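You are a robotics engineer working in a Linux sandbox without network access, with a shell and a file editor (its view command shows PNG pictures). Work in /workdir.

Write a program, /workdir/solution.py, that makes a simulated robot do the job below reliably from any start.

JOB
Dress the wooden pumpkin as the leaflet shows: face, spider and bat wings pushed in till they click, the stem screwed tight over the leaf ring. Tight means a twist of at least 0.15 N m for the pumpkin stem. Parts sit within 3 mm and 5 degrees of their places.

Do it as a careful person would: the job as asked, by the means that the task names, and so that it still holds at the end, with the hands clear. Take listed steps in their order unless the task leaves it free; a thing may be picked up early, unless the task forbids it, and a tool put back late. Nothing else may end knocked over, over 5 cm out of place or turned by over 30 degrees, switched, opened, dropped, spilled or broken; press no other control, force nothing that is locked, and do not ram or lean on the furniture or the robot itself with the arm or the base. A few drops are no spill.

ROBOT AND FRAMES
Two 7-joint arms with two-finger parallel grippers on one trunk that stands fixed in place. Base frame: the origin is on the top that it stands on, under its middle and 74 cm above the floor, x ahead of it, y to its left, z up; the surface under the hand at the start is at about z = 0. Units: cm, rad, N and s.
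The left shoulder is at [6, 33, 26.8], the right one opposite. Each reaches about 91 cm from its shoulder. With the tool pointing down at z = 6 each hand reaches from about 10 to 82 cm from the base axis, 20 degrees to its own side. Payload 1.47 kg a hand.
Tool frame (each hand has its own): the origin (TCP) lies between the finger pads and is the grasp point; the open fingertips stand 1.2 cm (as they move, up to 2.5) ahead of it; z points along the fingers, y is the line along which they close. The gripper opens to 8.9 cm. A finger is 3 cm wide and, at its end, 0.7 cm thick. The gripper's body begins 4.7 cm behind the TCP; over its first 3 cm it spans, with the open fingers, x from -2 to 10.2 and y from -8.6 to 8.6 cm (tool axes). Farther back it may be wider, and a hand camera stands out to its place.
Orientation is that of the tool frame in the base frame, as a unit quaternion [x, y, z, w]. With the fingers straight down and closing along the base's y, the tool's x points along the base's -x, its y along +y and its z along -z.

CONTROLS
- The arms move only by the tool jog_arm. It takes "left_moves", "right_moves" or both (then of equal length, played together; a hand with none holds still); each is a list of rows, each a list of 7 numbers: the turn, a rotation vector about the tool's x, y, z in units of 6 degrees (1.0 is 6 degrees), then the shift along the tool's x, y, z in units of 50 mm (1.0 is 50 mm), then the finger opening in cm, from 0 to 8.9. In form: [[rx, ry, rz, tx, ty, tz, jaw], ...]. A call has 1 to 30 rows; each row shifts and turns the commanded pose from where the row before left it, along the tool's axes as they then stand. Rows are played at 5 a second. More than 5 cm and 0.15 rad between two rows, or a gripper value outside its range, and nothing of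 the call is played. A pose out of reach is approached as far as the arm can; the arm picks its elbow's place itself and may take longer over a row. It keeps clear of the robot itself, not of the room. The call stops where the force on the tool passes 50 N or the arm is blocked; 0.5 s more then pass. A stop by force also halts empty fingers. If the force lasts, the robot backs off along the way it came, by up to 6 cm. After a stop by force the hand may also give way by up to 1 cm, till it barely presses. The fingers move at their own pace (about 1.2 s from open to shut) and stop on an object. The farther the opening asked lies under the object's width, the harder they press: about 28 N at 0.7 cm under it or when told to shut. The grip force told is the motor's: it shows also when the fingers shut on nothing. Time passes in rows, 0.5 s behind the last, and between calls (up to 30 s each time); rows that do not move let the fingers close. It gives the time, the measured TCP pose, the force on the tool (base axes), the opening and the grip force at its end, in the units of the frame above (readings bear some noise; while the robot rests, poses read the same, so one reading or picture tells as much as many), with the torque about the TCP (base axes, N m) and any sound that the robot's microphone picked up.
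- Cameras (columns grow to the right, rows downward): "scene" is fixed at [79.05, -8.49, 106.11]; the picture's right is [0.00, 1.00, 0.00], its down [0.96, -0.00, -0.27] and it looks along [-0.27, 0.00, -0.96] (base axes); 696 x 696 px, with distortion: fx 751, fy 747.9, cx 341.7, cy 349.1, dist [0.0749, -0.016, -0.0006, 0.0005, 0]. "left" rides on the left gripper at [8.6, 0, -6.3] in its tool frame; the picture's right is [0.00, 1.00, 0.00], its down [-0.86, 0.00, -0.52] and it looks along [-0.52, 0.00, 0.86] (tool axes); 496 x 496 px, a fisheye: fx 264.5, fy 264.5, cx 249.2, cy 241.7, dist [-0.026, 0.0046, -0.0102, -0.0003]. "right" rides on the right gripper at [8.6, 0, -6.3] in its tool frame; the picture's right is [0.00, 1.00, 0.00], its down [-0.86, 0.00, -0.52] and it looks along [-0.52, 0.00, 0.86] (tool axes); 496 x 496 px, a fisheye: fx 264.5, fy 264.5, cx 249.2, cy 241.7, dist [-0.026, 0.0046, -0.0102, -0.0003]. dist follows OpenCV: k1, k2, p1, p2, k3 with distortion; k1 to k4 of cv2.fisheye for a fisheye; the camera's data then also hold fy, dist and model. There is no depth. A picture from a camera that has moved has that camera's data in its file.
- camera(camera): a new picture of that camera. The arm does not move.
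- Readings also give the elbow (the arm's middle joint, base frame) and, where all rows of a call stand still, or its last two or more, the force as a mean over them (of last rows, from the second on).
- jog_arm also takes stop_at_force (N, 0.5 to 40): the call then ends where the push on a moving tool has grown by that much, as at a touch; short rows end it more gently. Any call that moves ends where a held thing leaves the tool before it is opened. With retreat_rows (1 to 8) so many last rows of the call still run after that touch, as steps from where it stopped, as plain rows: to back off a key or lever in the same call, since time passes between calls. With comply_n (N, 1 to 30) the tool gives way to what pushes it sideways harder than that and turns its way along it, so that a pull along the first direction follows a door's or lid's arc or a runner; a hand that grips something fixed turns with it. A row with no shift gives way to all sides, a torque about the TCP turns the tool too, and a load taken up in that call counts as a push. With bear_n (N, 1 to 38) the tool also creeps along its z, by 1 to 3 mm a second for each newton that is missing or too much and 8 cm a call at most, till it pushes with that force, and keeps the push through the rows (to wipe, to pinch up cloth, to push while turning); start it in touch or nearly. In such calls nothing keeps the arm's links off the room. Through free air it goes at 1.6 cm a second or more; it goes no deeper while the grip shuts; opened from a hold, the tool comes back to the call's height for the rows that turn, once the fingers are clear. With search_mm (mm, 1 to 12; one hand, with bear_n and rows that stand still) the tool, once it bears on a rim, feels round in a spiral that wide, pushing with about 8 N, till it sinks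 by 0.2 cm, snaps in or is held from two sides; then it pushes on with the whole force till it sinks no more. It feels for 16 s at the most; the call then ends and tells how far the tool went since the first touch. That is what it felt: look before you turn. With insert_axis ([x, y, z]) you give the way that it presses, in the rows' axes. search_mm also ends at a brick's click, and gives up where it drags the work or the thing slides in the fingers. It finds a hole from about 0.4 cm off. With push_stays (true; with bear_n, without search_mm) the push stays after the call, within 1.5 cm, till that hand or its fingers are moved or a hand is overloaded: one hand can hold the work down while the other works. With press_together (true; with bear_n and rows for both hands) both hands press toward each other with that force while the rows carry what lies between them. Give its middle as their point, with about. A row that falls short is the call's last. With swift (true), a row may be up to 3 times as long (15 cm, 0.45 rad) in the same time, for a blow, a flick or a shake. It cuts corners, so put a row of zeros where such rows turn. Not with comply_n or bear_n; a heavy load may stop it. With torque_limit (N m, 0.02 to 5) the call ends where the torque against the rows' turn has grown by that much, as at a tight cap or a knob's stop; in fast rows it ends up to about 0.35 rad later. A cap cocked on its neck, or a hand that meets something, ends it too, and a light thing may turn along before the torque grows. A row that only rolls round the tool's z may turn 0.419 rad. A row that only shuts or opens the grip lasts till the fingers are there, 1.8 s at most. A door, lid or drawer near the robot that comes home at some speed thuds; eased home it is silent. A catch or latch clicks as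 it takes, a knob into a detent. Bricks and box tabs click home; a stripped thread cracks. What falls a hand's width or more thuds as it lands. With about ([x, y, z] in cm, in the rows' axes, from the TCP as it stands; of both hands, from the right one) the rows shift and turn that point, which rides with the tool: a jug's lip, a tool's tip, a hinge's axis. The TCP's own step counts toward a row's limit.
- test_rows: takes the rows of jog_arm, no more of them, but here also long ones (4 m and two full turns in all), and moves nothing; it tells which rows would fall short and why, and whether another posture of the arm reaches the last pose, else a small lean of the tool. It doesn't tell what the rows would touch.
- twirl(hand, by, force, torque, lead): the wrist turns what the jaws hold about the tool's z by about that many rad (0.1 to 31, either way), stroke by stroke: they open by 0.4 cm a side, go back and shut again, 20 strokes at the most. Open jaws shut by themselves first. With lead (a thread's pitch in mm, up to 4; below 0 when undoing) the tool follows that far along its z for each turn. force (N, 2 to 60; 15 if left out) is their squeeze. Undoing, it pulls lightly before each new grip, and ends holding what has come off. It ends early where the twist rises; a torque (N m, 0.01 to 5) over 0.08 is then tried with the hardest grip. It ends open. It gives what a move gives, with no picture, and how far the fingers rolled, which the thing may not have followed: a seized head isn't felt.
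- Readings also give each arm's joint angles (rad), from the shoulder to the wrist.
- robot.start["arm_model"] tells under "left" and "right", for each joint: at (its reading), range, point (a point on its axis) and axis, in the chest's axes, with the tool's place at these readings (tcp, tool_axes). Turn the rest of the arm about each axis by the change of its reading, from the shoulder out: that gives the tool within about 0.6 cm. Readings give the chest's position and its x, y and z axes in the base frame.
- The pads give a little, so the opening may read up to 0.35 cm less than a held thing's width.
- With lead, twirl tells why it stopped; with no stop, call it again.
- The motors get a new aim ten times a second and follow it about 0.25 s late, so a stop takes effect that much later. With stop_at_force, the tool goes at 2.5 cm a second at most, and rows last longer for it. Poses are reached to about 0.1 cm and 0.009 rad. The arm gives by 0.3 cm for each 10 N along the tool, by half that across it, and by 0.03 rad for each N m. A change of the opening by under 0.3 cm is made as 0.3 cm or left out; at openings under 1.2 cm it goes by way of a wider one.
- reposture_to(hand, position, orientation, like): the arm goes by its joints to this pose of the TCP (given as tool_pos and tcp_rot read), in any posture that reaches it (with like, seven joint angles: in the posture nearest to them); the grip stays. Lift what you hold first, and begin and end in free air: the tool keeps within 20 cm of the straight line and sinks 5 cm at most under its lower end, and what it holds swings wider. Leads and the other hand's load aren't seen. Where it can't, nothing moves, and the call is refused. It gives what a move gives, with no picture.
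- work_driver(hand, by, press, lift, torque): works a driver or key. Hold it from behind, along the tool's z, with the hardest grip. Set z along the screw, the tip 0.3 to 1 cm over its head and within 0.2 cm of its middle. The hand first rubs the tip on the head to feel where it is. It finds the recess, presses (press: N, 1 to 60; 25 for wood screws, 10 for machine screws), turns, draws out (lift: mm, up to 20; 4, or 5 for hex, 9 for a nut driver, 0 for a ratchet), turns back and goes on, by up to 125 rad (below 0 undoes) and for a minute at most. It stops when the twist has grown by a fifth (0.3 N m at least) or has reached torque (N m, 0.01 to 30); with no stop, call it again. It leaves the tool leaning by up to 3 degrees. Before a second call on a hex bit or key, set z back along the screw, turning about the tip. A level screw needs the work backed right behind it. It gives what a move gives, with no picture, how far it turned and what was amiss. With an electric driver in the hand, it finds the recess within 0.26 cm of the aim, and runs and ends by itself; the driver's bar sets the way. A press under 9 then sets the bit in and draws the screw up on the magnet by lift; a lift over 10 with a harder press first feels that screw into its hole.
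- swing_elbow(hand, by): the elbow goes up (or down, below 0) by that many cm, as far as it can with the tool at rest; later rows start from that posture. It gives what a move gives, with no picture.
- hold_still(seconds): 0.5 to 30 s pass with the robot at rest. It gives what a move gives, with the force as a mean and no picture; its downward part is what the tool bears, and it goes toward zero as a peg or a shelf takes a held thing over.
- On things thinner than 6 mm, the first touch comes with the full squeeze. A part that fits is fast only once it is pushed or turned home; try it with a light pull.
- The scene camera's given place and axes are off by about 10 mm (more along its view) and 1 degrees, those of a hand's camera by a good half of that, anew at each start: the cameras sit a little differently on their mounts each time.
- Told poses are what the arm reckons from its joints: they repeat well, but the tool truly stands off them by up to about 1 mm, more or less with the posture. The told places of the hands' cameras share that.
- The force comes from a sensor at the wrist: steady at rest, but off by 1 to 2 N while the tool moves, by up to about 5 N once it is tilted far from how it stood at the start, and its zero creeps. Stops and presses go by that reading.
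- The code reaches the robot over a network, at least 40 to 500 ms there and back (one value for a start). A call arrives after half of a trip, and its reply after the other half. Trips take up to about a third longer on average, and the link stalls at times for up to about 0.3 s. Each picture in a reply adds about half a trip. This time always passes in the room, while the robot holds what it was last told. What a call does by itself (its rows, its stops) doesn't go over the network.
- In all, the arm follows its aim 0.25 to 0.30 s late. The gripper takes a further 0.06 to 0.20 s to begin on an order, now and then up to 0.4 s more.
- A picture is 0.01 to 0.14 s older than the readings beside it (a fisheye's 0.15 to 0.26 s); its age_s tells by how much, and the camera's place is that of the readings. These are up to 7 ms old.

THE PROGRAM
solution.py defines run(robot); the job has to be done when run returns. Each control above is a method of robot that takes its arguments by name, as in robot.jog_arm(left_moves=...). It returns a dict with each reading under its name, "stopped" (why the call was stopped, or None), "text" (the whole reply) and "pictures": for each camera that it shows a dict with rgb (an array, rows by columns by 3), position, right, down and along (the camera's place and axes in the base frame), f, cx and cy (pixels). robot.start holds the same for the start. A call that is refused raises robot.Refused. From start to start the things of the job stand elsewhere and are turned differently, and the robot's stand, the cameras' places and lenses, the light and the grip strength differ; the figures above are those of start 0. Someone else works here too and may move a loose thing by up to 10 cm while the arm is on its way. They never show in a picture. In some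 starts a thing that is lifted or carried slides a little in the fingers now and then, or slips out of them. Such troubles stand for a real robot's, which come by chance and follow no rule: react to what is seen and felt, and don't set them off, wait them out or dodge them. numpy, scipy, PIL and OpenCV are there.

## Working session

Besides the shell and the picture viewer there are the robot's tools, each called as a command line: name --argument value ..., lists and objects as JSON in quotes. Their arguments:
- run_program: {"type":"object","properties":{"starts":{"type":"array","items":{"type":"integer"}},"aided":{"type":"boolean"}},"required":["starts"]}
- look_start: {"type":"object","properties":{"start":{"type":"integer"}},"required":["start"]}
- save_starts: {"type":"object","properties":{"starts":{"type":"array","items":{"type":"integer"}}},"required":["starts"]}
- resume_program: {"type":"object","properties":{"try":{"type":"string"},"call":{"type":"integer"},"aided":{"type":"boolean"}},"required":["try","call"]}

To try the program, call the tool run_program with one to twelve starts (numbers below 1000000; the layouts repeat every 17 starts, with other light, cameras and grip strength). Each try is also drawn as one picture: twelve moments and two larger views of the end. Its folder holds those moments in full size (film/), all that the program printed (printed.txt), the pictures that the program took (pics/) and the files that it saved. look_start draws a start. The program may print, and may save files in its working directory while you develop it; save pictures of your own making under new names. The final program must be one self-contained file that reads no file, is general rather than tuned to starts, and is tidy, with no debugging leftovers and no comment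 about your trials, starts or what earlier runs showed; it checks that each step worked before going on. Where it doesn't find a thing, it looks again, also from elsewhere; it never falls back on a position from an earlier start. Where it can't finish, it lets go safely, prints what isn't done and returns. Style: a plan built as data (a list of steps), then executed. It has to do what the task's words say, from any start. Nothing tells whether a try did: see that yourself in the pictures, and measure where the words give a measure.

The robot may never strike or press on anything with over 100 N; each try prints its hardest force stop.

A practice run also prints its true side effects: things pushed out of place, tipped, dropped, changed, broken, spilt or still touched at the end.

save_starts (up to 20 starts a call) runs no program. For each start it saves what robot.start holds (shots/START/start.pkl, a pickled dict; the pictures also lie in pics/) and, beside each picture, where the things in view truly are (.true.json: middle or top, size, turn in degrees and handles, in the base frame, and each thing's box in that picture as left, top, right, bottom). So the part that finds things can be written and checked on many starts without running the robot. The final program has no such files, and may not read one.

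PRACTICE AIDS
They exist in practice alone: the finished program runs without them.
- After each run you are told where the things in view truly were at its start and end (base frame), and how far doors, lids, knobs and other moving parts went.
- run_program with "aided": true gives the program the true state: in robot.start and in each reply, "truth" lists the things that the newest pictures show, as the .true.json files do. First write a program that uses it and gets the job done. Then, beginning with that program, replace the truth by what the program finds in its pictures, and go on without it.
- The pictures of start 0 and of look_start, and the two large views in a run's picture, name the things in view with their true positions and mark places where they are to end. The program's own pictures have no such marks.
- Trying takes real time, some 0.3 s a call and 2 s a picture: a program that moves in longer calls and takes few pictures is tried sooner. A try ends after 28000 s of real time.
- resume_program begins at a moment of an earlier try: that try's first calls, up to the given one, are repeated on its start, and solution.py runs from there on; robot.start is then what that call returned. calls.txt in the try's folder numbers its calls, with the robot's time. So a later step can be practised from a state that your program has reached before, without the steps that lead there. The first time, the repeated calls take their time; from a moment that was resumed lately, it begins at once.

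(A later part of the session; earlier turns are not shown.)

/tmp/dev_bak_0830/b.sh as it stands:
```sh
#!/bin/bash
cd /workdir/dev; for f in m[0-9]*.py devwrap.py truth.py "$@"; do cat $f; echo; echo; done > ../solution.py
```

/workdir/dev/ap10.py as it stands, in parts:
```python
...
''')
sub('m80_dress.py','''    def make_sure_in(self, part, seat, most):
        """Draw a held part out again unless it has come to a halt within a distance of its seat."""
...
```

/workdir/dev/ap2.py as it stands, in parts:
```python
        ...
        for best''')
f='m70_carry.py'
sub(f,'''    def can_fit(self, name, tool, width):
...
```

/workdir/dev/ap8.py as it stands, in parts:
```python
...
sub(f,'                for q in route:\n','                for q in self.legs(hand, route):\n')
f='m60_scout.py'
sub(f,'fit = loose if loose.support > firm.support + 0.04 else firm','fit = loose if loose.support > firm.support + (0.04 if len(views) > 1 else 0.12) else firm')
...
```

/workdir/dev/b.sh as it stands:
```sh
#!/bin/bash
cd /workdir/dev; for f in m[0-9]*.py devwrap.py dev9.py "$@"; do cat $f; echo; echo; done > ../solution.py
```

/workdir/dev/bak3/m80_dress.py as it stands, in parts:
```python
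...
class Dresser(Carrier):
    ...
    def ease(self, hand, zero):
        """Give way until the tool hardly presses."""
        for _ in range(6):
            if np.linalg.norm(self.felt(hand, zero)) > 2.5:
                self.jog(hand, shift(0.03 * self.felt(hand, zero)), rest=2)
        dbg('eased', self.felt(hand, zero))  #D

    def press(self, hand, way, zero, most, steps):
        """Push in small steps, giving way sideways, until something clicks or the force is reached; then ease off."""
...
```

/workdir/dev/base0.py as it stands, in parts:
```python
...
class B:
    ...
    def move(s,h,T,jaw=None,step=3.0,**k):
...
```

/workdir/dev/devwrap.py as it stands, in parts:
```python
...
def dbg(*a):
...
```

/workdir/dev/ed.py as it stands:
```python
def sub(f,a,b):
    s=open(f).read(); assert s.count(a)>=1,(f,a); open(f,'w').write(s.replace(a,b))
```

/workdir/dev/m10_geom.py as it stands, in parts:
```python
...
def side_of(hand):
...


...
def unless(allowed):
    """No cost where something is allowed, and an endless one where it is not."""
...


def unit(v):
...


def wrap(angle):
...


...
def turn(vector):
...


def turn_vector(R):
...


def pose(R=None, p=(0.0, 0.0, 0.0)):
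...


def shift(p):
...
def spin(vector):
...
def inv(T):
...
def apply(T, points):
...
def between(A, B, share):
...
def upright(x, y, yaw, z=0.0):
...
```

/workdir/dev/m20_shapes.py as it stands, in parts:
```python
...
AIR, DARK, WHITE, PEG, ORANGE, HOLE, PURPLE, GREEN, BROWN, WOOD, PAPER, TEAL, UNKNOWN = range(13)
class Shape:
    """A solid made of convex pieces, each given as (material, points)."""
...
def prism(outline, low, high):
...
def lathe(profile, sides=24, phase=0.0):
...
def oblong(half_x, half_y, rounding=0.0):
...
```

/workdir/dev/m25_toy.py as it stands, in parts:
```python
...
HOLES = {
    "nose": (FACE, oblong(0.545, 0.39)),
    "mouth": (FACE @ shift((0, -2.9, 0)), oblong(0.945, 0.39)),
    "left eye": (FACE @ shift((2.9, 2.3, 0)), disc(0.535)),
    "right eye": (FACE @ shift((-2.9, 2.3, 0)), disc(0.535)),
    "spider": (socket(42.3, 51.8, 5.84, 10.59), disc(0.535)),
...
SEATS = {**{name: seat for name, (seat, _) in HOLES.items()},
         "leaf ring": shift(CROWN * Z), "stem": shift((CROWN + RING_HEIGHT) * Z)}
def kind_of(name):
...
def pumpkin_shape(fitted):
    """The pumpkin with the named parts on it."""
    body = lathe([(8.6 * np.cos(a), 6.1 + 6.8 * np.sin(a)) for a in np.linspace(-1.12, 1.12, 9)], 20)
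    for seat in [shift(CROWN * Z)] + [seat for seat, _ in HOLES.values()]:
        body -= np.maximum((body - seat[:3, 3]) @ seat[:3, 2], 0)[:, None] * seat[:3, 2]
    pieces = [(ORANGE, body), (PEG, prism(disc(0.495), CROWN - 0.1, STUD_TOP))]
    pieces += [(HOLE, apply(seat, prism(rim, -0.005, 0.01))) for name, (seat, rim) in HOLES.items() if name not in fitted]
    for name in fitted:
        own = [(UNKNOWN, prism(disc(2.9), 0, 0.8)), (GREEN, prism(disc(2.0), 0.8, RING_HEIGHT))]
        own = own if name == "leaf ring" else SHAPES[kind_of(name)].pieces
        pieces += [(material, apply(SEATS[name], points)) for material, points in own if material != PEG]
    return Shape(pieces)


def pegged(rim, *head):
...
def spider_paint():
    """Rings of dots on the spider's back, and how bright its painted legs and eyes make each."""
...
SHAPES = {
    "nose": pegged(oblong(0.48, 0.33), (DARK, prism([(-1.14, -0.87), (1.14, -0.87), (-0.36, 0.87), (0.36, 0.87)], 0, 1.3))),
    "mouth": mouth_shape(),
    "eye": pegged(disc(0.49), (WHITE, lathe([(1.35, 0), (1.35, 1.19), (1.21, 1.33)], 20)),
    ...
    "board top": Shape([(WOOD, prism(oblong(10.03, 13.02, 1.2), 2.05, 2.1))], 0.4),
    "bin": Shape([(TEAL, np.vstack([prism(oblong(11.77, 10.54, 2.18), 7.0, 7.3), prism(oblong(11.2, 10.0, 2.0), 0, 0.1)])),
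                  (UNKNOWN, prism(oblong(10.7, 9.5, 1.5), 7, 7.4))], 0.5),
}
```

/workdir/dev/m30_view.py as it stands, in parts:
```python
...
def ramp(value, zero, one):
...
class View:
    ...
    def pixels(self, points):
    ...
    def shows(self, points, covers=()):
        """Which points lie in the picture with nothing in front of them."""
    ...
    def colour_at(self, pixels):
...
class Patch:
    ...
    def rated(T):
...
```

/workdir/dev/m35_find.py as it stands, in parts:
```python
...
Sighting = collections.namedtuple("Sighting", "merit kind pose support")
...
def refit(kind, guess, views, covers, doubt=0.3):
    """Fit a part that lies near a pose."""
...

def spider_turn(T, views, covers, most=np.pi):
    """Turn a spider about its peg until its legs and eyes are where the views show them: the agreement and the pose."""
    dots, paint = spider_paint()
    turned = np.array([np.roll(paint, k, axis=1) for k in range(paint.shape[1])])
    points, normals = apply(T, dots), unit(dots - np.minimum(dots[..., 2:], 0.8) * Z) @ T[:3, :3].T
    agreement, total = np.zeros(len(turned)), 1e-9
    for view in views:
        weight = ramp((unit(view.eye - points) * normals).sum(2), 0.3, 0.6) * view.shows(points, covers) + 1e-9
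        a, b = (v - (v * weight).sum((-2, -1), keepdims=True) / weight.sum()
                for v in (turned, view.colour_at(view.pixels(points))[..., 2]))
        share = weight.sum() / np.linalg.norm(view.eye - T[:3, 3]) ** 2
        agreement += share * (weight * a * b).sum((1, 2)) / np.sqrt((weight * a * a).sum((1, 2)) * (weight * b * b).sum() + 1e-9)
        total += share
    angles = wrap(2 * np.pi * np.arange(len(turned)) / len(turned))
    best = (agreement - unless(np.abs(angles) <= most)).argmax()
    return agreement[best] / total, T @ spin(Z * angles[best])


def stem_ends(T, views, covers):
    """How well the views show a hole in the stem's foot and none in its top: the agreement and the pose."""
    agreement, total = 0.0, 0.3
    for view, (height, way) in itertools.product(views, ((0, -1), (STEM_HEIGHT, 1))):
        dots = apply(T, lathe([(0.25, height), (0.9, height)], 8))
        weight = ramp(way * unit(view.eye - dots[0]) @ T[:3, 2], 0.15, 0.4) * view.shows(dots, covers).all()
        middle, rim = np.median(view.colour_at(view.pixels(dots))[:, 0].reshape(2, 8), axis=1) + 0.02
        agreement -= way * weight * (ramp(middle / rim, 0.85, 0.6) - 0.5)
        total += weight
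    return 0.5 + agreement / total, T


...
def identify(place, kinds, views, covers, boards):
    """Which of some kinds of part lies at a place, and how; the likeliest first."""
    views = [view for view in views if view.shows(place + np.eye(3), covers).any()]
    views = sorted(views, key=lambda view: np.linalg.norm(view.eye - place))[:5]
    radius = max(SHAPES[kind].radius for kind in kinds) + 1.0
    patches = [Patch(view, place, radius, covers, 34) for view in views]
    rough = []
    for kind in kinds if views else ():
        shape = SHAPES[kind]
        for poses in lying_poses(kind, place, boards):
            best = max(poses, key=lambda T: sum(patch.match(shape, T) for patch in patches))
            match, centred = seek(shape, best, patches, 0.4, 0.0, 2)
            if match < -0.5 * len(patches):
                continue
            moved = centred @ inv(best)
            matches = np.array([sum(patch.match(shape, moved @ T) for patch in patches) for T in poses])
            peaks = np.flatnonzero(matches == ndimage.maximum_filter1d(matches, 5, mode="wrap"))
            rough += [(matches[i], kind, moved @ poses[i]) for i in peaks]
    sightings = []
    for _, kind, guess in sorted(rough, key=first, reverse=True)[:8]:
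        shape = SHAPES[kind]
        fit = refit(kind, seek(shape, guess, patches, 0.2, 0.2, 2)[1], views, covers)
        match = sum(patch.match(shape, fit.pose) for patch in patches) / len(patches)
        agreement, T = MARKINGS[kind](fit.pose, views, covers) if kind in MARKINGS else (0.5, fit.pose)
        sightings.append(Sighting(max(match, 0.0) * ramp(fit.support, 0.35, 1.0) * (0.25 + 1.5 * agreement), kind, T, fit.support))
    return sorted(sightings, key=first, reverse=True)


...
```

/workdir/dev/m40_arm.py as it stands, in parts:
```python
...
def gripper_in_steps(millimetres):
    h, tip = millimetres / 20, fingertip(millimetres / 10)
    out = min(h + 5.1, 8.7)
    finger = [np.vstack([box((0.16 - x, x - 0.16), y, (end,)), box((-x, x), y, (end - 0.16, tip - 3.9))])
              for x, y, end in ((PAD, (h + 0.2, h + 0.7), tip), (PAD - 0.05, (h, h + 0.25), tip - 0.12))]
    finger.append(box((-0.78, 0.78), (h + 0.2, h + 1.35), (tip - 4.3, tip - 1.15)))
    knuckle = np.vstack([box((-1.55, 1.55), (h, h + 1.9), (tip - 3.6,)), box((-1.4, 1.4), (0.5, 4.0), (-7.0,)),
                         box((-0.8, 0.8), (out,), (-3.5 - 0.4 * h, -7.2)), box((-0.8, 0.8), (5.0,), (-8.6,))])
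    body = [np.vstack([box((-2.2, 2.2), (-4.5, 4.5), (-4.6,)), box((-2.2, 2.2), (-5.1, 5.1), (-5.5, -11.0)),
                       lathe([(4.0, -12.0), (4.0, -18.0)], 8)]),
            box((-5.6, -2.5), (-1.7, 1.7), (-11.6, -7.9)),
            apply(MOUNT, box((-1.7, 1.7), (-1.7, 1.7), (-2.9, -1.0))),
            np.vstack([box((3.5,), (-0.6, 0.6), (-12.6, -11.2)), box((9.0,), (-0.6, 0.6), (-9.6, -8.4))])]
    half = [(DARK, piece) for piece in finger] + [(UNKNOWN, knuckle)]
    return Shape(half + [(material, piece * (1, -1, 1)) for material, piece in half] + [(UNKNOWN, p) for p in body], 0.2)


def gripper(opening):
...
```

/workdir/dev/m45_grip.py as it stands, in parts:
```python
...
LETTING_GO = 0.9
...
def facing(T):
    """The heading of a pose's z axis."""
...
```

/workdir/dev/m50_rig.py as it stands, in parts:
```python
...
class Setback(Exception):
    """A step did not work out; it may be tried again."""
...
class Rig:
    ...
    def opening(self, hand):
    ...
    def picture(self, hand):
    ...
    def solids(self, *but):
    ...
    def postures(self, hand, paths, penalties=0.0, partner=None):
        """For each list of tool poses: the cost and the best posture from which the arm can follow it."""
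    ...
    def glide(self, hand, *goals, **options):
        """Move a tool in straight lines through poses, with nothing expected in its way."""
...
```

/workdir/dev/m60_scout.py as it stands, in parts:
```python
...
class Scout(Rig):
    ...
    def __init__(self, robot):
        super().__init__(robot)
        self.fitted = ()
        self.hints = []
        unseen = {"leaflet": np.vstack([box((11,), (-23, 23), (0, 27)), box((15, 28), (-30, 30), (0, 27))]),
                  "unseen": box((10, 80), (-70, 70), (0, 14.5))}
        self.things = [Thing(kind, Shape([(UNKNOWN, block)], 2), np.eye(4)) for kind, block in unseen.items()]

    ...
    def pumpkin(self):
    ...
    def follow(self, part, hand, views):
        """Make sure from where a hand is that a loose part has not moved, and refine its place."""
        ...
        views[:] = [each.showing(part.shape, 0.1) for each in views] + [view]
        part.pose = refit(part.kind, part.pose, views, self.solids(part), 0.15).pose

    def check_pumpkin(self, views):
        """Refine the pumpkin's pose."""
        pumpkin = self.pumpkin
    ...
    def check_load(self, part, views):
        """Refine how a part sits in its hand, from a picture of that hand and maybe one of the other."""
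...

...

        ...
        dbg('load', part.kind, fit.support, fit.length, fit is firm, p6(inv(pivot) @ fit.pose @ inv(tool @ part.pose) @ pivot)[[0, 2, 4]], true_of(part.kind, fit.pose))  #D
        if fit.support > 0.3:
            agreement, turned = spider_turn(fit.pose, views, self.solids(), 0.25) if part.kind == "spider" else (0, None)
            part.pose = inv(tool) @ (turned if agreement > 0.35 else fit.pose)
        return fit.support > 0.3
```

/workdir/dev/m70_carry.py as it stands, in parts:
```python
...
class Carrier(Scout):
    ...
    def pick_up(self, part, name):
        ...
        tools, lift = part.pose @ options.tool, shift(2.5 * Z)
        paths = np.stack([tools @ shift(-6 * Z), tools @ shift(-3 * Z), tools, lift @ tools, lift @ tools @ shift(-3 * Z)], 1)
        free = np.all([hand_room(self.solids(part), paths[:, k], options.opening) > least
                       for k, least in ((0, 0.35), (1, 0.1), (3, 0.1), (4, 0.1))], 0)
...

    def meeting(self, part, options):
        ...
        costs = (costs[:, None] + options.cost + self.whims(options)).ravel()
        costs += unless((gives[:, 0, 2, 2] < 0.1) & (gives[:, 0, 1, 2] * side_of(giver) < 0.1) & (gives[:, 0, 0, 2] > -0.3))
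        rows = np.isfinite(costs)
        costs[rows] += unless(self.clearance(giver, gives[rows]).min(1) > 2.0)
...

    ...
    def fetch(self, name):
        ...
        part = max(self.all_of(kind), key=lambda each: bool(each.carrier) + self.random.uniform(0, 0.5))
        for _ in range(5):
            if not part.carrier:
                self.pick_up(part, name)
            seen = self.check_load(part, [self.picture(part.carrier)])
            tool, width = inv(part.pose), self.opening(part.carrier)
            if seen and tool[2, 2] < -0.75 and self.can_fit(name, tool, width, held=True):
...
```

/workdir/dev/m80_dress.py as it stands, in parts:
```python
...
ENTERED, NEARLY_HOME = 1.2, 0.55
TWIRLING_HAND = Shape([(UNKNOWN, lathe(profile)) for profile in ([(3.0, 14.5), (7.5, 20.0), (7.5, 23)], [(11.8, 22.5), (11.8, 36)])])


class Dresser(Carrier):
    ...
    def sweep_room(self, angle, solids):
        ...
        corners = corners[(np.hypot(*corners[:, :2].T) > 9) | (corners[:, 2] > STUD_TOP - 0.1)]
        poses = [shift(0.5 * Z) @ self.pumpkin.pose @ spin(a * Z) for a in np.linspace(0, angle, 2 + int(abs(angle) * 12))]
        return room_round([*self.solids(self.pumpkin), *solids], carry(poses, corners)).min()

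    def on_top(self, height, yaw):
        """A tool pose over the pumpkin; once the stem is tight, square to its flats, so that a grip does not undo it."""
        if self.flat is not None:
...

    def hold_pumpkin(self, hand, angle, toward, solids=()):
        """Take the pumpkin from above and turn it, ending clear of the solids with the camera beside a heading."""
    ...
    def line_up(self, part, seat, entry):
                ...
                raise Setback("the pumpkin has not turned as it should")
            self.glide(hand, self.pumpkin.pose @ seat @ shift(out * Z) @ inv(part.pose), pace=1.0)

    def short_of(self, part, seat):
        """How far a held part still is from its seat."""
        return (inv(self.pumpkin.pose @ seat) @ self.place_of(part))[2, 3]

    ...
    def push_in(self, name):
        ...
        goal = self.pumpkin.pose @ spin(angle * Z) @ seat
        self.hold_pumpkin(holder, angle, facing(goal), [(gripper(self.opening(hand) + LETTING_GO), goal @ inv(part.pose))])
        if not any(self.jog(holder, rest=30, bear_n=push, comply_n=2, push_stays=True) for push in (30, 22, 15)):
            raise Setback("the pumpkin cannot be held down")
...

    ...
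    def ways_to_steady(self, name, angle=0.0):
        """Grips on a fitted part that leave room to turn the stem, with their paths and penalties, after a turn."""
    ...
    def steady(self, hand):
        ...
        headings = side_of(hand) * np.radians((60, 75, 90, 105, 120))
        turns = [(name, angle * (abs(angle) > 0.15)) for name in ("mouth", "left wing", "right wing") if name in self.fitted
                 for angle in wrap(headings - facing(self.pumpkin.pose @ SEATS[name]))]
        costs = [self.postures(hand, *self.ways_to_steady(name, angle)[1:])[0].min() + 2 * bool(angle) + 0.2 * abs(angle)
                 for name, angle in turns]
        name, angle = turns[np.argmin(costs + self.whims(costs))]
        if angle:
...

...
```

View /workdir/v/a.png

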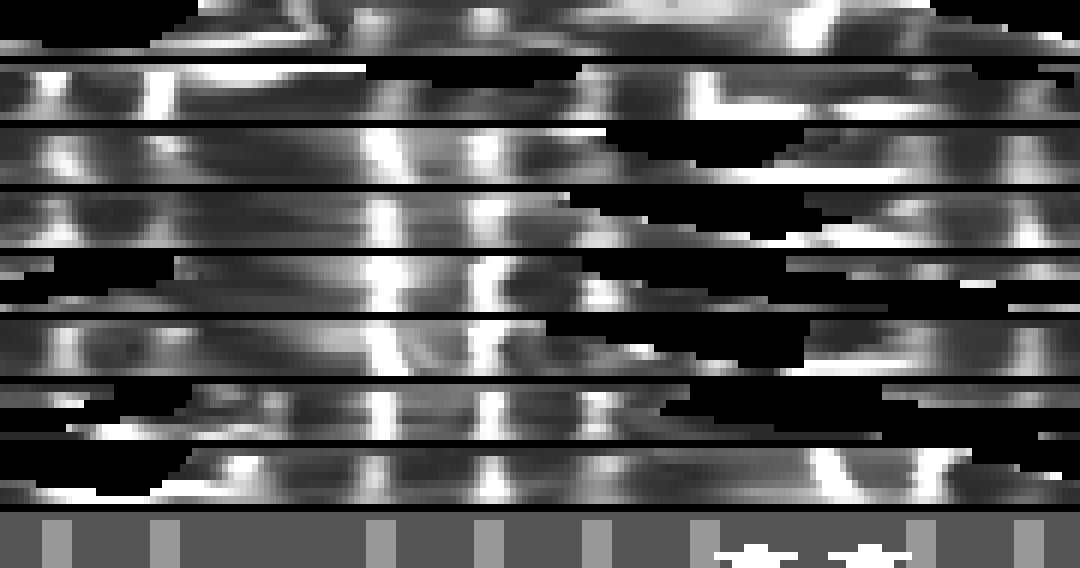

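```bash
cd /workdir/dev; cat > ap11.py <<'E'
from ed import sub
s=open('m35_find.py').read()
a=s.index('def spider_turn('); b=s.index('def stem_ends(')
s=s[:a]+'''def spider_chart(T, views, covers):
    """What the views show at the dots on a spider's back: the sums of weighted brightness and of the weights."""
    dots = spider_paint()[0]
    points, normals = apply(T, dots), unit(dots - np.minimum(dots[..., 2:], 0.8) * Z) @ T[:3, :3].T
    chart = np.full((2, *dots.shape[:2]), 1e-9)
    for view in views:
        weight = ramp((unit(view.eye - points) * normals).sum(2), 0.3, 0.6) * view.shows(points, covers)
        if weight.sum() > 20:
            brightness = view.colour_at(view.pixels(points)).mean(2) + 0.001
            brightness = np.clip(brightness / np.median(brightness[weight > 0]), 0.5, 4)
            chart += np.array([weight * brightness, weight]) * 100 / np.linalg.norm(view.eye - T[:3, 3]) ** 2
    return chart


def spider_roll(chart, most=np.pi):
    """The best agreement of a chart with the spider's legs and eyes, and the turn about its peg that gives it."""
    paint = spider_paint()[1]
    turned = np.array([np.roll(paint, k, axis=1) for k in range(paint.shape[1])])
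    weight = chart[1] / (chart[1] + 0.5)
    a, b = (v - (v * weight).sum((-2, -1), keepdims=True) / weight.sum() for v in (turned, chart[0] / chart[1]))
    agreement = (weight * a * b).sum((1, 2)) / np.sqrt((weight * a * a).sum((1, 2)) * (weight * b * b).sum() + 1e-9)
    angles = wrap(2 * np.pi * np.arange(len(turned)) / len(turned))
    best = (agreement - unless(np.abs(angles) <= most)).argmax()
    return agreement[best], angles[best]


def spider_turn(T, views, covers):
    """Turn a spider about its peg until it looks as the views show it: the agreement and the pose."""
    agreement, angle = spider_roll(spider_chart(T, views, covers))
    return agreement, T @ spin(angle * Z)


'''+s[b:]
open('m35_find.py','w').write(s)
sub('m60_scout.py','''        self.hints = []
        unseen =''','''        self.hints = []
        self.chart = None
        unseen =''')
sub('m60_scout.py','''        part.pose = refit(part.kind, part.pose, views, self.solids(part), 0.15).pose
''','''        part.pose = refit(part.kind, part.pose, views, self.solids(part), 0.15).pose
        if part.kind == "spider":
            self.chart = spider_chart(part.pose, views, self.solids(part))
''')
sub('m60_scout.py','''        if fit.support > 0.3:
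            agreement, turned = spider_turn(fit.pose, views, self.solids(), 0.25) if part.kind == "spider" else (0, None)
            part.pose = inv(tool) @ (turned if agreement > 0.35 else fit.pose)
        return fit.support > 0.3
''','''        if fit.support < 0.3:
            return False
        part.pose = inv(tool) @ fit.pose
        if part.kind == "spider":
            agreement, angle = spider_roll(spider_chart(fit.pose, views, self.solids()), 0.25)
            part.pose = part.pose @ spin(angle * (agreement > 0.35) * Z)
            self.chart += spider_chart(tool @ part.pose, views, self.solids())
        return True

    def rethink_roll(self, part):
        """Tells whether all that was seen of a held spider shows it turned otherwise than thought, and corrects that."""
        if part.kind != "spider" or self.setbacks > 2:
            return False
        agreement, angle = spider_roll(self.chart)
        if agreement < spider_roll(self.chart, 0.25)[0] + 0.03:
            return False
        part.pose = part.pose @ spin(angle * Z)
        self.chart = np.roll(self.chart, -round(angle / (2 * np.pi) * self.chart.shape[2]), axis=2)
        dbg('rethought', np.degrees(angle), agreement)  #D
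        return True
''')
sub('m70_carry.py','''        for _ in range(5):
            if not part.carrier:
                self.pick_up(part, name)
            seen = self.check_load(part, [self.picture(part.carrier)])
''','''        for _ in range(6):
            if not part.carrier:
                self.pick_up(part, name)
            seen = self.check_load(part, [self.picture(part.carrier)])
            self.rethink_roll(part)
''')
sub('m80_dress.py','''            self.glide(hand, self.pumpkin.pose @ seat @ shift(out * Z) @ inv(part.pose), pace=1.0)

''','''            self.glide(hand, self.pumpkin.pose @ seat @ shift(out * Z) @ inv(part.pose), pace=1.0)
        if self.rethink_roll(part):
            raise Setback(f"the {part.kind} is not the right way up")

''')
E
python ap11.py; cat fake2.py; grep -n "between(\|cKDTree\|copy\.\|signal\." m*.py | cut -c1-120; awk 'length>120 && !/#D$/ {print FILENAME": "FNR": "length}' m*.py
```

```text
"""planning dry run with perfect vision: python fake2.py START..."""
import os; os.environ["OMP_NUM_THREADS"]=os.environ["OPENBLAS_NUM_THREADS"]="1"
import sys,glob
for f in sorted(glob.glob('/workdir/dev/m[0-9]*.py'))+['/workdir/dev/devwrap.py','/workdir/dev/dev9.py']: exec(compile(open(f).read(),f,'exec'))
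src=open('/workdir/dev/fake.py').read(); import json; exec(src[src.index('class Fake'):src.index("if __name__")])
LAY=pickle.load(open('/workdir/dev/layouts.pkl','rb'))
def fit_outline(shape,guess,*a,**k): return Fit(.9,200,guess)
def spider_turn(T,*a): return .5,T
Dresser.tug=lambda *a: True
def wind(self,h): self.jaw[h]=0.; self.flat=yaw_of(self.tool(h))-yaw_of(self.pumpkin.pose)+.1*N*(self.flat is None); return True
Dresser.wind=wind
def true_of(*a): return ''
def survey(self):
    for h in HANDS: self.park(h)
    if self.all_of('unseen'):
        for h in HANDS:
            self.mount[h]=MOUNT.copy(); _print('tour',h,len(self.tour(h,0)),end='; ')
        self.things=[Thing(k,pumpkin_shape(()) if k=='pumpkin' else SHAPES[k],T) for k,T in LAY[N]]
Scout.survey=survey
_loc=Scout.locate
def locate(self,part):
    global identify
    identify=lambda *a:[Sighting(1,part.kind,part.pose,.9)]
    return _loc(self,part)
Scout.locate=locate
_jog=Fake.jog_arm
def jog_arm(s,**k):
    w=dict(s.w); r=_jog(s,**k)
    for h in HANDS:
        if h+'_moves' in k and k[h+'_moves'][-1][6]==0: s.w[h]=w[h]
    r=s.rd(); r['text']='heard: snap' if k.get('stop_at_force')==6 and len(k.get('left_moves',k.get('right_moves')))>8 else ''
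    if getattr(s,'pull',0):
        s.pull-=1
        for h in HANDS: r[h+'_contact_force']=-5*Z
    return r
Fake.jog_arm=jog_arm
Fake.twirl=lambda s,**k: dict(s.rd(),stopped='torque asked')
def grasp(self,h,w): self.jaw[h]=0.; ROBOT.r.w[h]=w; self.jog(h,rest=1); return True
Carrier.grasp=grasp
if __name__=='__main__':
  for N in map(int,sys.argv[1:]):
    os.makedirs(f'/tmp/fk/{N}',exist_ok=True); os.chdir(f'/tmp/fk/{N}'); open('dbg.txt','w'); NSTEP=0
    _attempt.__kwdefaults__['tries']=3; _print('---',N); run(Fake(N%17))
    t=open('dbg.txt').read(); _print('unreachable',t.count('unreachable'),'picks',t.count('] pick'),'meet',t.count('] meeting'),flush=True)
m00_head.py:15:from scipy.spatial import ConvexHull, cKDTree
m10_geom.py:93:def between(A, B, share):
m30_view.py:57:        view = copy.copy(self)
m30_view.py:307:    own = [copy.copy(view) for view in views]
m35_find.py:71:        agreement.append(signal.fftconvolve(edges / voters, rim / np.abs(rim).sum(), "same").real)
m25_toy.py: 39: 122
m25_toy.py: 93: 124
m25_toy.py: 104: 123
m30_view.py: 260: 122
m35_find.py: 223: 131
m40_arm.py: 27: 121
m60_scout.py: 187: 121
m70_carry.py: 69: 126
m70_carry.py: 105: 124
m80_dress.py: 6: 133
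m80_dress.py: 26: 123
m80_dress.py: 30: 121
m80_dress.py: 59: 123
m80_dress.py: 171: 123
m80_dress.py: 226: 124
m80_dress.py: 228: 121
```

```bash
cd /workdir/dev; cat m30_view.py
```

```text
# ---------------------------------------------------------------- pictures

MOUNT = pose(frame([-0.5172, 0.0, 0.8559], Y), (8.6, 0.0, -6.3))


def ramp(value, zero, one):
    return np.clip((value - zero) / (one - zero), 0.0, 1.0)


def likeness(material, colour):
    """How well colours (scaled so that the table's green is 1) match a material, from 0 to 1."""
    red, green, blue = np.moveaxis(colour + 0.04, -1, 0)
    warm, cold = np.log(red / green), np.log(blue / green)
    tan = (warm - cold) * np.minimum(green, 1.2)
    if material == DARK:
        black = ramp(red - blue, 0.42, 0.26) * ramp(green, 0.5, 0.35) * ramp(warm - cold, 2.15, 1.75)
        grey = ramp(tan, 0.34, 0.22) * ramp(green, 1.1, 0.7)
        return np.maximum(black, grey) * ramp(cold, 0.4, 0.2) * ramp(green - red, 0.12, 0.05)
    if material in (WHITE, PAPER):
        return ramp(tan, 0.66, 0.44) * ramp(green, 0.35, 0.55) * ramp(np.abs(warm - 0.12), 0.3, 0.2)
    if material in (PEG, WOOD):
        return ramp(cold - warm, -0.25, -0.5) * ramp(red - blue, 0.08, 0.2) * ramp(np.abs(warm - 0.28), 0.33, 0.2)
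    if material == ORANGE:
        return ramp(warm, 0.38, 0.55) * ramp(cold, 0.0, -0.3) * ramp(red, 0.3, 0.5)
    if material == HOLE:
        return np.maximum(ramp(warm, 0.45, 0.25), ramp(red, 0.55, 0.35))
    if material == PURPLE:
        return ramp(cold, -0.1, 0.25) * ramp(warm, 0.1, 0.25)
    if material == GREEN:
        return ramp(warm, 0.1, -0.15) * ramp(cold, -0.2, -0.45)
    if material == TEAL:
        return ramp(tan, 0.6, 0.4) * ramp(np.abs(warm + 0.03), 0.22, 0.14) * ramp(green, 0.2, 0.3)
    if material == BROWN:
        return ramp(warm - 0.25 * green, 0.22, 0.36) * ramp(cold, -0.2, -0.5) * ramp(red, 1.35, 1.1)
    return np.ones_like(red)


class View:
    """One picture of a hand's fisheye camera, with the lens and the place that it was taken from."""

    def __init__(self, picture, mount):
        self.rgb = np.asarray(picture["rgb"])
        self.focal = np.array([picture["f"], picture.get("fy", picture["f"])])
        self.centre = np.array([picture["cx"], picture["cy"]])
        self.dist = picture["dist"]
        self.tool = pose(frame(picture["along"], picture["right"]), picture["position"]) @ inv(MOUNT)
        self.place = self.tool @ mount
        self.covers = []
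        self.slack = (0.03, 0.03, 0.3)  # how far things may seem displaced, across and along the line of sight

    @property
    def eye(self):
        return self.place[:3, 3]

    def showing(self, shape, slack):
        """The same picture, with a held shape no longer counted as being in the way."""
        view = copy.copy(self)
        view.covers = [cover for cover in self.covers if cover[0] is not shape]
        view.slack = (slack, slack, 0.4)
        return view

    def bend(self, theta):
        t2, k = theta * theta, self.dist
        return theta * (1 + t2 * (k[0] + t2 * (k[1] + t2 * (k[2] + t2 * k[3]))))

    def pixels(self, points):
        p = (points - self.eye) @ self.place[:3, :3]
        r = np.maximum(np.hypot(p[..., 0], p[..., 1]), 1e-9)
        theta = np.arctan2(r, p[..., 2])
        edge = np.minimum(theta, 1.3)
        return p[..., :2] * ((self.bend(edge) + theta - edge) / r)[..., None] * self.focal + self.centre

    def local_rays(self, pixels):
        flat = (pixels - self.centre) / self.focal
        r = np.maximum(np.linalg.norm(flat, axis=-1, keepdims=True), 1e-9)
        table = np.linspace(0, 1.3, 600)
        theta = np.interp(r, self.bend(table), table)
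        return np.concatenate([flat / r * np.sin(theta), np.cos(theta)], -1)

    def frames(self, pixels, border=4):
        inside = ((pixels > border) & (pixels < np.array(self.rgb.shape[1::-1]) - 1 - border)).all(-1)
        return inside & (np.linalg.norm(pixels - self.centre, axis=-1) < self.focal[0] - border)

    def shows(self, points, covers=()):
        """Which points lie in the picture with nothing in front of them."""
        seen = self.frames(self.pixels(points))
        to = points[seen] - self.eye
        depth = first_hit([*self.covers, *covers], self.eye, unit(to))[0]
        seen[seen] = depth > np.linalg.norm(to, axis=1) - 0.3
        return seen

    def colours(self):
        """The picture with the light's strength and cast taken out, going by the table's wood."""
        image = cv2.GaussianBlur(self.rgb.astype(np.float32), (0, 0), 0.6)
        pixels = self.pixels(box(np.arange(25, 70, 1.5), np.arange(-55, 55, 1.5), [0]))
        pixels = pixels[self.frames(pixels)].astype(int)
        dots = np.vstack([image[pixels[:, 1], pixels[:, 0]], image[::24, ::24].reshape(-1, 3)]) + 1
        warm, cold = np.log(dots[:, 0] / dots[:, 1]), np.log(dots[:, 2] / dots[:, 1])
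        wooden = (np.abs(warm - 0.27) < 0.2) & (cold < -0.25) & (cold > -1.2) & (dots[:, 1] > 40)
        if wooden.sum() < 20:
            return image / 110
        cast = np.clip(np.median((warm + 0.35 * cold)[wooden]) - 0.085, -0.12, 0.12)
        tint = np.clip(0.6 * (np.median((cold - warm)[wooden]) + 1.5 * cast + 0.85), -0.18, 0.08)
        return image / (np.median(dots[wooden, 1]) * np.exp([cast, 0, tint - cast / 2])).astype(np.float32)

    def colour_at(self, pixels):
        flat = pixels.reshape(-1, pixels.shape[-2], 2).astype(np.float32)
        found = cv2.remap(self.colours, flat, None, cv2.INTER_LINEAR, borderMode=cv2.BORDER_REPLICATE)
        return found.reshape(*pixels.shape[:-1], 3)


def first_hit(solids, eye, rays):
    """Depth and material of what each ray meets first among (shape, pose) pairs."""
    depth, material = np.full(len(rays), np.inf), np.full(len(rays), AIR)
    for shape, T in solids:
        d, m = shape.cast((eye - T[:3, 3]) @ T[:3, :3], rays @ T[:3, :3])
        material = np.where(d < depth, m, material)
        depth = np.minimum(d, depth)
    return depth, material


# ---------------------------------------------------------------- fitting outlines

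Outline = collections.namedtuple("Outline", "points outward inner outer weight")
Fit = collections.namedtuple("Fit", "support length pose")


def outline(shape, T, view, covers=(), skip=()):
    """The visible borders between materials of a placed shape, in the shape's own axes."""
    points, along, n1, n2, inner, length = shape.edges
    eye = apply(inv(T), view.eye)
    to = points - eye
    keep = ((to * n1).sum(1) * (to * n2).sum(1) < 0) & ~np.isin(inner, (UNKNOWN, *skip))
    keep[keep] = view.frames(view.pixels(apply(T, points[keep])), 8)
    points, inner, depth = points[keep], inner[keep], np.linalg.norm(to[keep], axis=1)
    rays = unit(to[keep])
    across = np.cross(rays, along[keep])
    outward = unit(across) * np.sign((across * (n1 + n2)[keep]).sum(1, keepdims=True))
    weight = length[keep] * np.linalg.norm(across, axis=1) / depth * view.focal[0]
    probes = unit(np.vstack([rays + outward * k / view.focal[0] for k in (0.02, 2.0, -2.0)]))
    own_depth, own = (a.reshape(3, -1) for a in shape.cast(eye, probes))
    far_depth, far = (a.reshape(3, -1) for a in first_hit([*view.covers, *covers], view.eye, probes @ T[:3, :3].T))
    hidden = (own_depth[0] < depth - 0.05) | (far_depth < depth - 0.25).any(0)
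    outer = np.where(own[:2] == AIR, far[:2], own[:2])
    keep = ~hidden & (own[2] == inner) & (outer[0] == outer[1]) & (outer[1] != inner) & (outer[1] != UNKNOWN)
    return Outline(points[keep], outward[keep], inner[keep], outer[1][keep], weight[keep])


def find_edges(line, T, view, reach):
    """Seek each border point across its border: normal, pixel found, how far off, and trust."""
    at = view.pixels(apply(T, line.points))
    normal = unit(view.pixels(apply(T, line.points + 0.01 * line.outward)) - at)
    steps = np.arange(-reach - 3, reach + 3.1, 0.5)
    colour = view.colour_at(at[:, None] + steps[:, None] * normal[:, None])
    inside, outside = np.ones(colour.shape[:2]), np.ones(colour.shape[:2])
    for inner, outer in set(zip(line.inner, line.outer)):
        rows = (line.inner == inner) & (line.outer == outer)
        inside[rows] = likeness(inner, colour[rows])
        if outer not in (AIR, WOOD, PEG):
            outside[rows] = likeness(outer, colour[rows])
        elif inner not in (PEG, WOOD):
            outside[rows] = 1 - inside[rows]
    tone = np.sqrt(colour + 0.25)
    contrast = np.linalg.norm(tone[:, 8:-4] - tone[:, 4:-8], axis=2)
    slope = np.linalg.norm(colour[:, 7:-5] - colour[:, 5:-7], axis=2)
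    before, after = (ndimage.uniform_filter1d(a, 3, axis=1) for a in (inside, outside))
    quality = contrast / (contrast + 0.1) * (0.15 + before[:, 2:-10] * after[:, 10:-2]) / 1.15
    peak = (slope[:, 1:-1] >= slope[:, :-2]) & (slope[:, 1:-1] > slope[:, 2:])
    offsets = steps[6:-6]
    best = 1 + (peak * quality[:, 1:-1] * np.exp(-0.7 * (offsets[1:-1] / reach) ** 2)).argmax(1)
    rows = np.arange(len(best))
    a, b, c = (slope[rows, best + k] for k in (-1, 0, 1))
    off = offsets[best] + 0.5 * np.clip((c - a) / np.maximum(2 * (2 * b - a - c), 1e-9), -0.5, 0.5)
    return normal, at + normal * off[:, None], off, ramp(quality[rows, best], 0.08, 0.4) * peak[rows, best - 1]


def fit_outline(shape, guess, views, spread, axes=None, covers=(), skip=(), reaches=(8, 5, 3, 2), centre=None):
    """Move a shape until its borders lie on the pictures' edges.

    spread holds how far it may shift along and turn about the given axes (the base's by default).
    """
    anchor = pose(axes, apply(guess, shape.middle if centre is None else centre))
    rest = inv(anchor) @ guess
    slacks = np.array([frame(anchor[:3, 3] - view.eye, view.place[:3, 0]) * view.slack for view in views])
    x, T = np.zeros(6 + 3 * len(views)), guess
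    support = length = 0.0
    for reach in reaches:
        found = []
        for i, view in enumerate(views):
            placed = shift(slacks[i] @ x[6 + 3 * i:9 + 3 * i]) @ T
            line = outline(shape, placed, view, covers, skip)
            if len(line.points):
                found.append((i, line, *find_edges(line, placed, view, reach)))
        if not found:
            return Fit(0.0, 0.0, guess)

        def misses(x):
            moved, slips = nudge(anchor, x[:6] * spread) @ rest, (slacks * x[6:].reshape(-1, 1, 3)).sum(2)
            return np.concatenate([((views[i].pixels(apply(moved, line.points) + slips[i]) - pixel) * normal).sum(1)
                                   for i, line, normal, pixel, _, _ in found])

        lengths = np.concatenate([f[1].weight for f in found])
        trust = np.concatenate([f[5] for f in found])
        start, miss = x, misses(x)
        J = np.column_stack([(misses(x + 1e-3 * e) - miss) / 1e-3 for e in np.eye(len(x))])
        for tolerance in np.geomspace(reach, max(0.7, reach / 4), 5):
            weight = lengths * trust / (1 + ((miss + J @ (x - start)) / tolerance) ** 2) ** 2
            information = J.T @ (J * weight[:, None]) + np.eye(len(x))
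            x = start - np.linalg.solve(information, J.T @ (weight * miss) + start)
        T = nudge(anchor, x[:6] * spread) @ rest
        length = lengths.sum()
        support = (lengths * trust * np.exp(-0.5 * ((miss + J @ (x - start)) / 0.9) ** 2)).sum() / length
    return Fit(support, length, T)


# ---------------------------------------------------------------- matching areas


class Patch:
    """Rays of one picture round a place, with what each material would gain by lying there."""

    def __init__(self, view, centre, radius, covers=(), count=26):
        distance = np.linalg.norm(centre - view.eye)
        grid = np.linspace(-1, 1, count) * np.arcsin(min(radius / distance, 0.95))
        angles = box(grid, grid, [0])
        angles = angles[np.linalg.norm(angles, axis=1) <= grid[-1]]
        rays = turn(angles)[:, :, 2] @ frame(centre - view.eye, view.place[:3, 0]).T
        pixels = view.pixels(view.eye + rays)
        inside = view.frames(pixels)
        colour = view.colour_at(pixels)[inside]
        self.eye, self.rays = view.eye, rays[inside]
        self.cell = ((grid[1] - grid[0]) * distance) ** 2
        self.limit = first_hit([*view.covers, *covers], self.eye, self.rays)[0]
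        self.gains = np.array([2 * likeness(material, colour) - 1 for material in range(UNKNOWN + 1)])
        self.gains[PEG] = (np.minimum(self.gains[PEG], -self.gains[DARK]) - 1) / 2
        self.gains[[PAPER, TEAL]] += 0.4
        self.gains[[AIR, UNKNOWN]] = 0

    def match(self, shape, T):
        """The area on which a placed shape's colours agree with the picture, less that on which they don't."""
        depth, material = first_hit([(shape, T)], self.eye, self.rays)
        return self.cell * self.gains[material, np.arange(len(depth))][depth < self.limit].sum()

    def area(self, shape, T):
        depth, material = first_hit([(shape, T)], self.eye, self.rays)
        return self.cell * ((depth < self.limit) & (material != PEG) & (material != UNKNOWN)).sum()


def seek(shape, guess, patches, stride, swing, halvings=3):
    """Slide a shape over its level, and turn it, until it matches the patches best: the match and the pose."""
    def rated(T):
        return sum(patch.match(shape, T) for patch in patches), T

    best = rated(guess)
    for size in 0.5 ** np.arange(halvings):
        for _ in range(12):
            pivot = shift(apply(best[1], shape.middle))
            moves = np.r_[np.eye(3), -np.eye(3)] * (stride, stride, swing) * size
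            tried = max((rated(pivot @ upright(*move) @ inv(pivot) @ best[1]) for move in moves if move.any()), key=first)
            if tried[0] <= best[0]:
                break
            best = tried
    return best


# ---------------------------------------------------------------- the cameras' true places


def landmarks(view):
    grey = cv2.GaussianBlur(cv2.cvtColor(view.rgb, cv2.COLOR_RGB2GRAY), (0, 0), 0.6)
    finder = cv2.SIFT_create(1500, contrastThreshold=0.015, enable_precise_upscale=True)
    points, marks = finder.detectAndCompute(cv2.createCLAHE(2.0, (4, 4)).apply(grey), None)
    pixels = np.array([point.pt for point in points])
    keep = view.frames(pixels)
    return view.local_rays(pixels[keep]), unit(np.sqrt(marks[keep]))


def calibrate(views, fingers):
    """Where a camera sits on its hand, going by landmarks seen from several poses and then by the fingers."""
    pairs = []
    for (i, (a, these)), (j, (b, those)) in itertools.combinations(enumerate(map(landmarks, views)), 2):
        unlike = 1 - these @ those.T
        partner, (least, second) = unlike.argmin(1), np.sort(unlike, 1)[:, :2].T
        good = (unlike.argmin(0)[partner] == np.arange(len(a))) & (least < 0.6 * second)
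        good &= np.linalg.norm(a - b[partner], axis=1) > 0.03
        pairs.append((i, j, a[good], b[partner][good]))
    scale = np.repeat([[0.5, 0.01]] + [[0.03, 0.001]] * len(views), 3, axis=1)

    def misses(x):
        mount, *slips = x.reshape(-1, 6) * scale
        places = [nudge(view.tool, slip) @ nudge(MOUNT, mount) for view, slip in zip(views, slips)]
        found = []
        for i, j, a, b in pairs:
            base = unit(places[j][:3, 3] - places[i][:3, 3])
            a, b = a @ places[i][:3, :3].T, b @ places[j][:3, :3].T
            found.append((np.cross(base, a) * b).sum(1) / np.sqrt(2.001 - (a @ base) ** 2 - (b @ base) ** 2))
        return np.concatenate(found) / 0.0015

    x = np.zeros(scale.size)
    for tolerance in (30, 15, 8, 4, 2, 2, 2):
        miss = misses(x)
        J = np.column_stack([(misses(x + 1e-4 * e) - miss) / 1e-4 for e in np.eye(len(x))])
        weight = 1 / (1 + (miss / tolerance) ** 2) ** 2
        x -= np.linalg.solve(J.T @ (J * weight[:, None]) + np.eye(len(x)), J.T @ (weight * miss) + x)
    mount = nudge(MOUNT, x[:6] * scale[0])
    own = [copy.copy(view) for view in views]
    for view in own:
        view.place, view.covers, view.slack = mount, [], (0.003,) * 3
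    fit = fit_outline(fingers, np.eye(4), own, (0.15, 0.1, 0.25, 0.001, 0.001, 0.001), reaches=(14, 8, 5, 3, 2))
    return inv(fit.pose) @ mount, fit.support
```

```bash
cd /workdir/dev; cat > ap12.py <<'E'
from ed import sub
sub('m00_head.py','ConvexHull, cKDTree','ConvexHull')
sub('m10_geom.py','''def between(A, B, share):
    D = inv(A) @ B
    return A @ pose(turn(turn_vector(D) * share), D[:3, 3] * share)


''','')
sub('m25_toy.py','''    pieces += [(HOLE, apply(seat, prism(rim, -0.005, 0.01))) for name, (seat, rim) in HOLES.items() if name not in fitted]
''','''    pieces += [(HOLE, apply(seat, prism(rim, -0.005, 0.01)))
               for name, (seat, rim) in HOLES.items() if name not in fitted]
''')
sub('m25_toy.py','''    "nose": pegged(oblong(0.48, 0.33), (DARK, prism(''','''    "nose": pegged(oblong(0.48, 0.33),
                   (DARK, prism(''')
sub('m25_toy.py','''7.0, 7.3), prism(oblong(11.2''','''7.0, 7.3),
                                    prism(oblong(11.2''')
sub('m30_view.py','''            tried = max((rated(pivot @ upright(*move) @ inv(pivot) @ best[1]) for move in moves if move.any()), key=first)
''','''            poses = [pivot @ upright(*move) @ inv(pivot) @ best[1] for move in moves if move.any()]
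            tried = max(map(rated, poses), key=first)
''')
sub('m35_find.py','''        sightings.append(Sighting(max(match, 0.0) * ramp(fit.support, 0.35, 1.0) * (0.25 + 1.5 * agreement), kind, T, fit.support))
''','''        merit = max(match, 0.0) * ramp(fit.support, 0.35, 1.0) * (0.25 + 1.5 * agreement)
        sightings.append(Sighting(merit, kind, T, fit.support))
''')
sub('m40_arm.py','''    return Shape(half + [(material, piece * (1, -1, 1)) for material, piece in half] + [(UNKNOWN, p) for p in body], 0.2)
''','''    mirrored = [(material, piece * (1, -1, 1)) for material, piece in half]
    return Shape(half + mirrored + [(UNKNOWN, piece) for piece in body], 0.2)
''')
sub('m60_scout.py','''"""Tells whether all that was seen of a held spider shows it turned otherwise than thought, and corrects that."""''','''"""Correct a held spider's turn if all that was seen of it speaks for another; tells whether it did."""''')
sub('m70_carry.py','''        paths = np.stack([tools @ shift(-6 * Z), tools @ shift(-3 * Z), tools, lift @ tools, lift @ tools @ shift(-3 * Z)], 1)
''','''        near = tools @ shift(-3 * Z)
        paths = np.stack([tools @ shift(-6 * Z), near, tools, lift @ tools, lift @ near], 1)
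''')
sub('m70_carry.py','''        costs += unless((gives[:, 0, 2, 2] < 0.1) & (gives[:, 0, 1, 2] * side_of(giver) < 0.1) & (gives[:, 0, 0, 2] > -0.3))
''','''        ahead, aside, up = gives[:, 0, :3, 2].T
        costs += unless((ahead > -0.3) & (aside * side_of(giver) < 0.1) & (up < 0.1))
''')
sub('m80_dress.py','''TWIRLING_HAND = Shape([(UNKNOWN, lathe(profile)) for profile in ([(3.0, 14.5), (7.5, 20.0), (7.5, 23)], [(11.8, 22.5), (11.8, 36)])])
''','''TWIRLING_HAND = Shape([(UNKNOWN, lathe([(3.0, 14.5), (7.5, 20.0), (7.5, 23)])),
                       (UNKNOWN, lathe([(11.8, 22.5), (11.8, 36)]))])
''')
sub('m80_dress.py','''        poses = [shift(0.5 * Z) @ self.pumpkin.pose @ spin(a * Z) for a in np.linspace(0, angle, 2 + int(abs(angle) * 12))]
''','''        angles = np.linspace(0, angle, 2 + int(abs(angle) * 12))
        poses = [shift(0.5 * Z) @ self.pumpkin.pose @ spin(a * Z) for a in angles]
''')
sub('m80_dress.py','''"""A tool pose over the pumpkin; once the stem is tight, square to its flats, so that a grip does not undo it."""''','''"""A tool pose over the pumpkin; square to a tight stem's flats, so that a grip does not undo it."""''')
sub('m80_dress.py','''        self.hold_pumpkin(holder, angle, facing(goal), [(gripper(self.opening(hand) + LETTING_GO), goal @ inv(part.pose))])
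''','''        fitting_hand = (gripper(self.opening(hand) + LETTING_GO), goal @ inv(part.pose))
        self.hold_pumpkin(holder, angle, facing(goal), [fitting_hand])
''')
sub('m80_dress.py','''        turns = [(name, angle * (abs(angle) > 0.15)) for name in ("mouth", "left wing", "right wing") if name in self.fitted
                 for angle in wrap(headings - facing(self.pumpkin.pose @ SEATS[name]))]
        costs = [self.postures(hand, *self.ways_to_steady(name, angle)[1:])[0].min() + 2 * bool(angle) + 0.2 * abs(angle)
                 for name, angle in turns]
''','''        names = [name for name in self.fitted if kind_of(name) in ("mouth", "wing")]
        turns = [(name, angle * (abs(angle) > 0.15)) for name in names
                 for angle in wrap(headings - facing(self.pumpkin.pose @ SEATS[name]))]
        costs = [self.postures(hand, *self.ways_to_steady(name, angle)[1:])[0].min()
                 + 2 * bool(angle) + 0.2 * abs(angle) for name, angle in turns]
''')
sub('fake2.py','def spider_turn(T,*a): return .5,T','def spider_chart(*a): return np.full((2,7,180),1.)\ndef spider_roll(*a): return .5,0.')
E
python ap12.py; (python fake2.py 17 18 19 20 21 22 > /tmp/a.log 2>&1 &); python fake2.py 23 28 29 30 31 > /tmp/b.log 2>&1; cat /tmp/a.log /tmp/b.log
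```

```text
--- 17
tour left 4; tour right 4; real 84 s, in calls 2 s, pictures 179
unreachable 0 picks 9 meet 5
--- 18
tour left 4; tour right 4; real 78 s, in calls 2 s, pictures 177
unreachable 0 picks 9 meet 5
--- 19
tour left 4; tour right 4; real 70 s, in calls 2 s, pictures 158
unreachable 0 picks 9 meet 2
--- 20
tour left 4; tour right 4; real 74 s, in calls 2 s, pictures 165
unreachable 0 picks 9 meet 3
--- 21
tour left 4; tour right 4; real 73 s, in calls 2 s, pictures 165
unreachable 0 picks 9 meet 3
--- 23
tour left 4; tour right 4; real 80 s, in calls 2 s, pictures 170
unreachable 0 picks 9 meet 4
--- 28
tour left 4; tour right 4; real 87 s, in calls 2 s, pictures 184
unreachable 0 picks 10 meet 5
--- 29
tour left 4; tour right 4; Setback: the fingers had no room round the nose.
real 78 s, in calls 2 s, pictures 175
unreachable 0 picks 9 meet 4
--- 30
tour left 4; tour right 4; real 78 s, in calls 2 s, pictures 179
unreachable 0 picks 9 meet 5
--- 31
tour left 4; tour right 4; real 70 s, in calls 1 s, pictures 156
unreachable 0 picks 9 meet 2
```

```bash
cd /workdir/dev; sleep 45; cat /tmp/a.log | tail -3; mkdir -p bak4; cp m[0-9]*.py bak4/; ./b.sh; pgrep -a python | head
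```

```text
--- 22
tour left 4; tour right 4; real 71 s, in calls 1 s, pictures 170
unreachable 0 picks 10 meet 3
```

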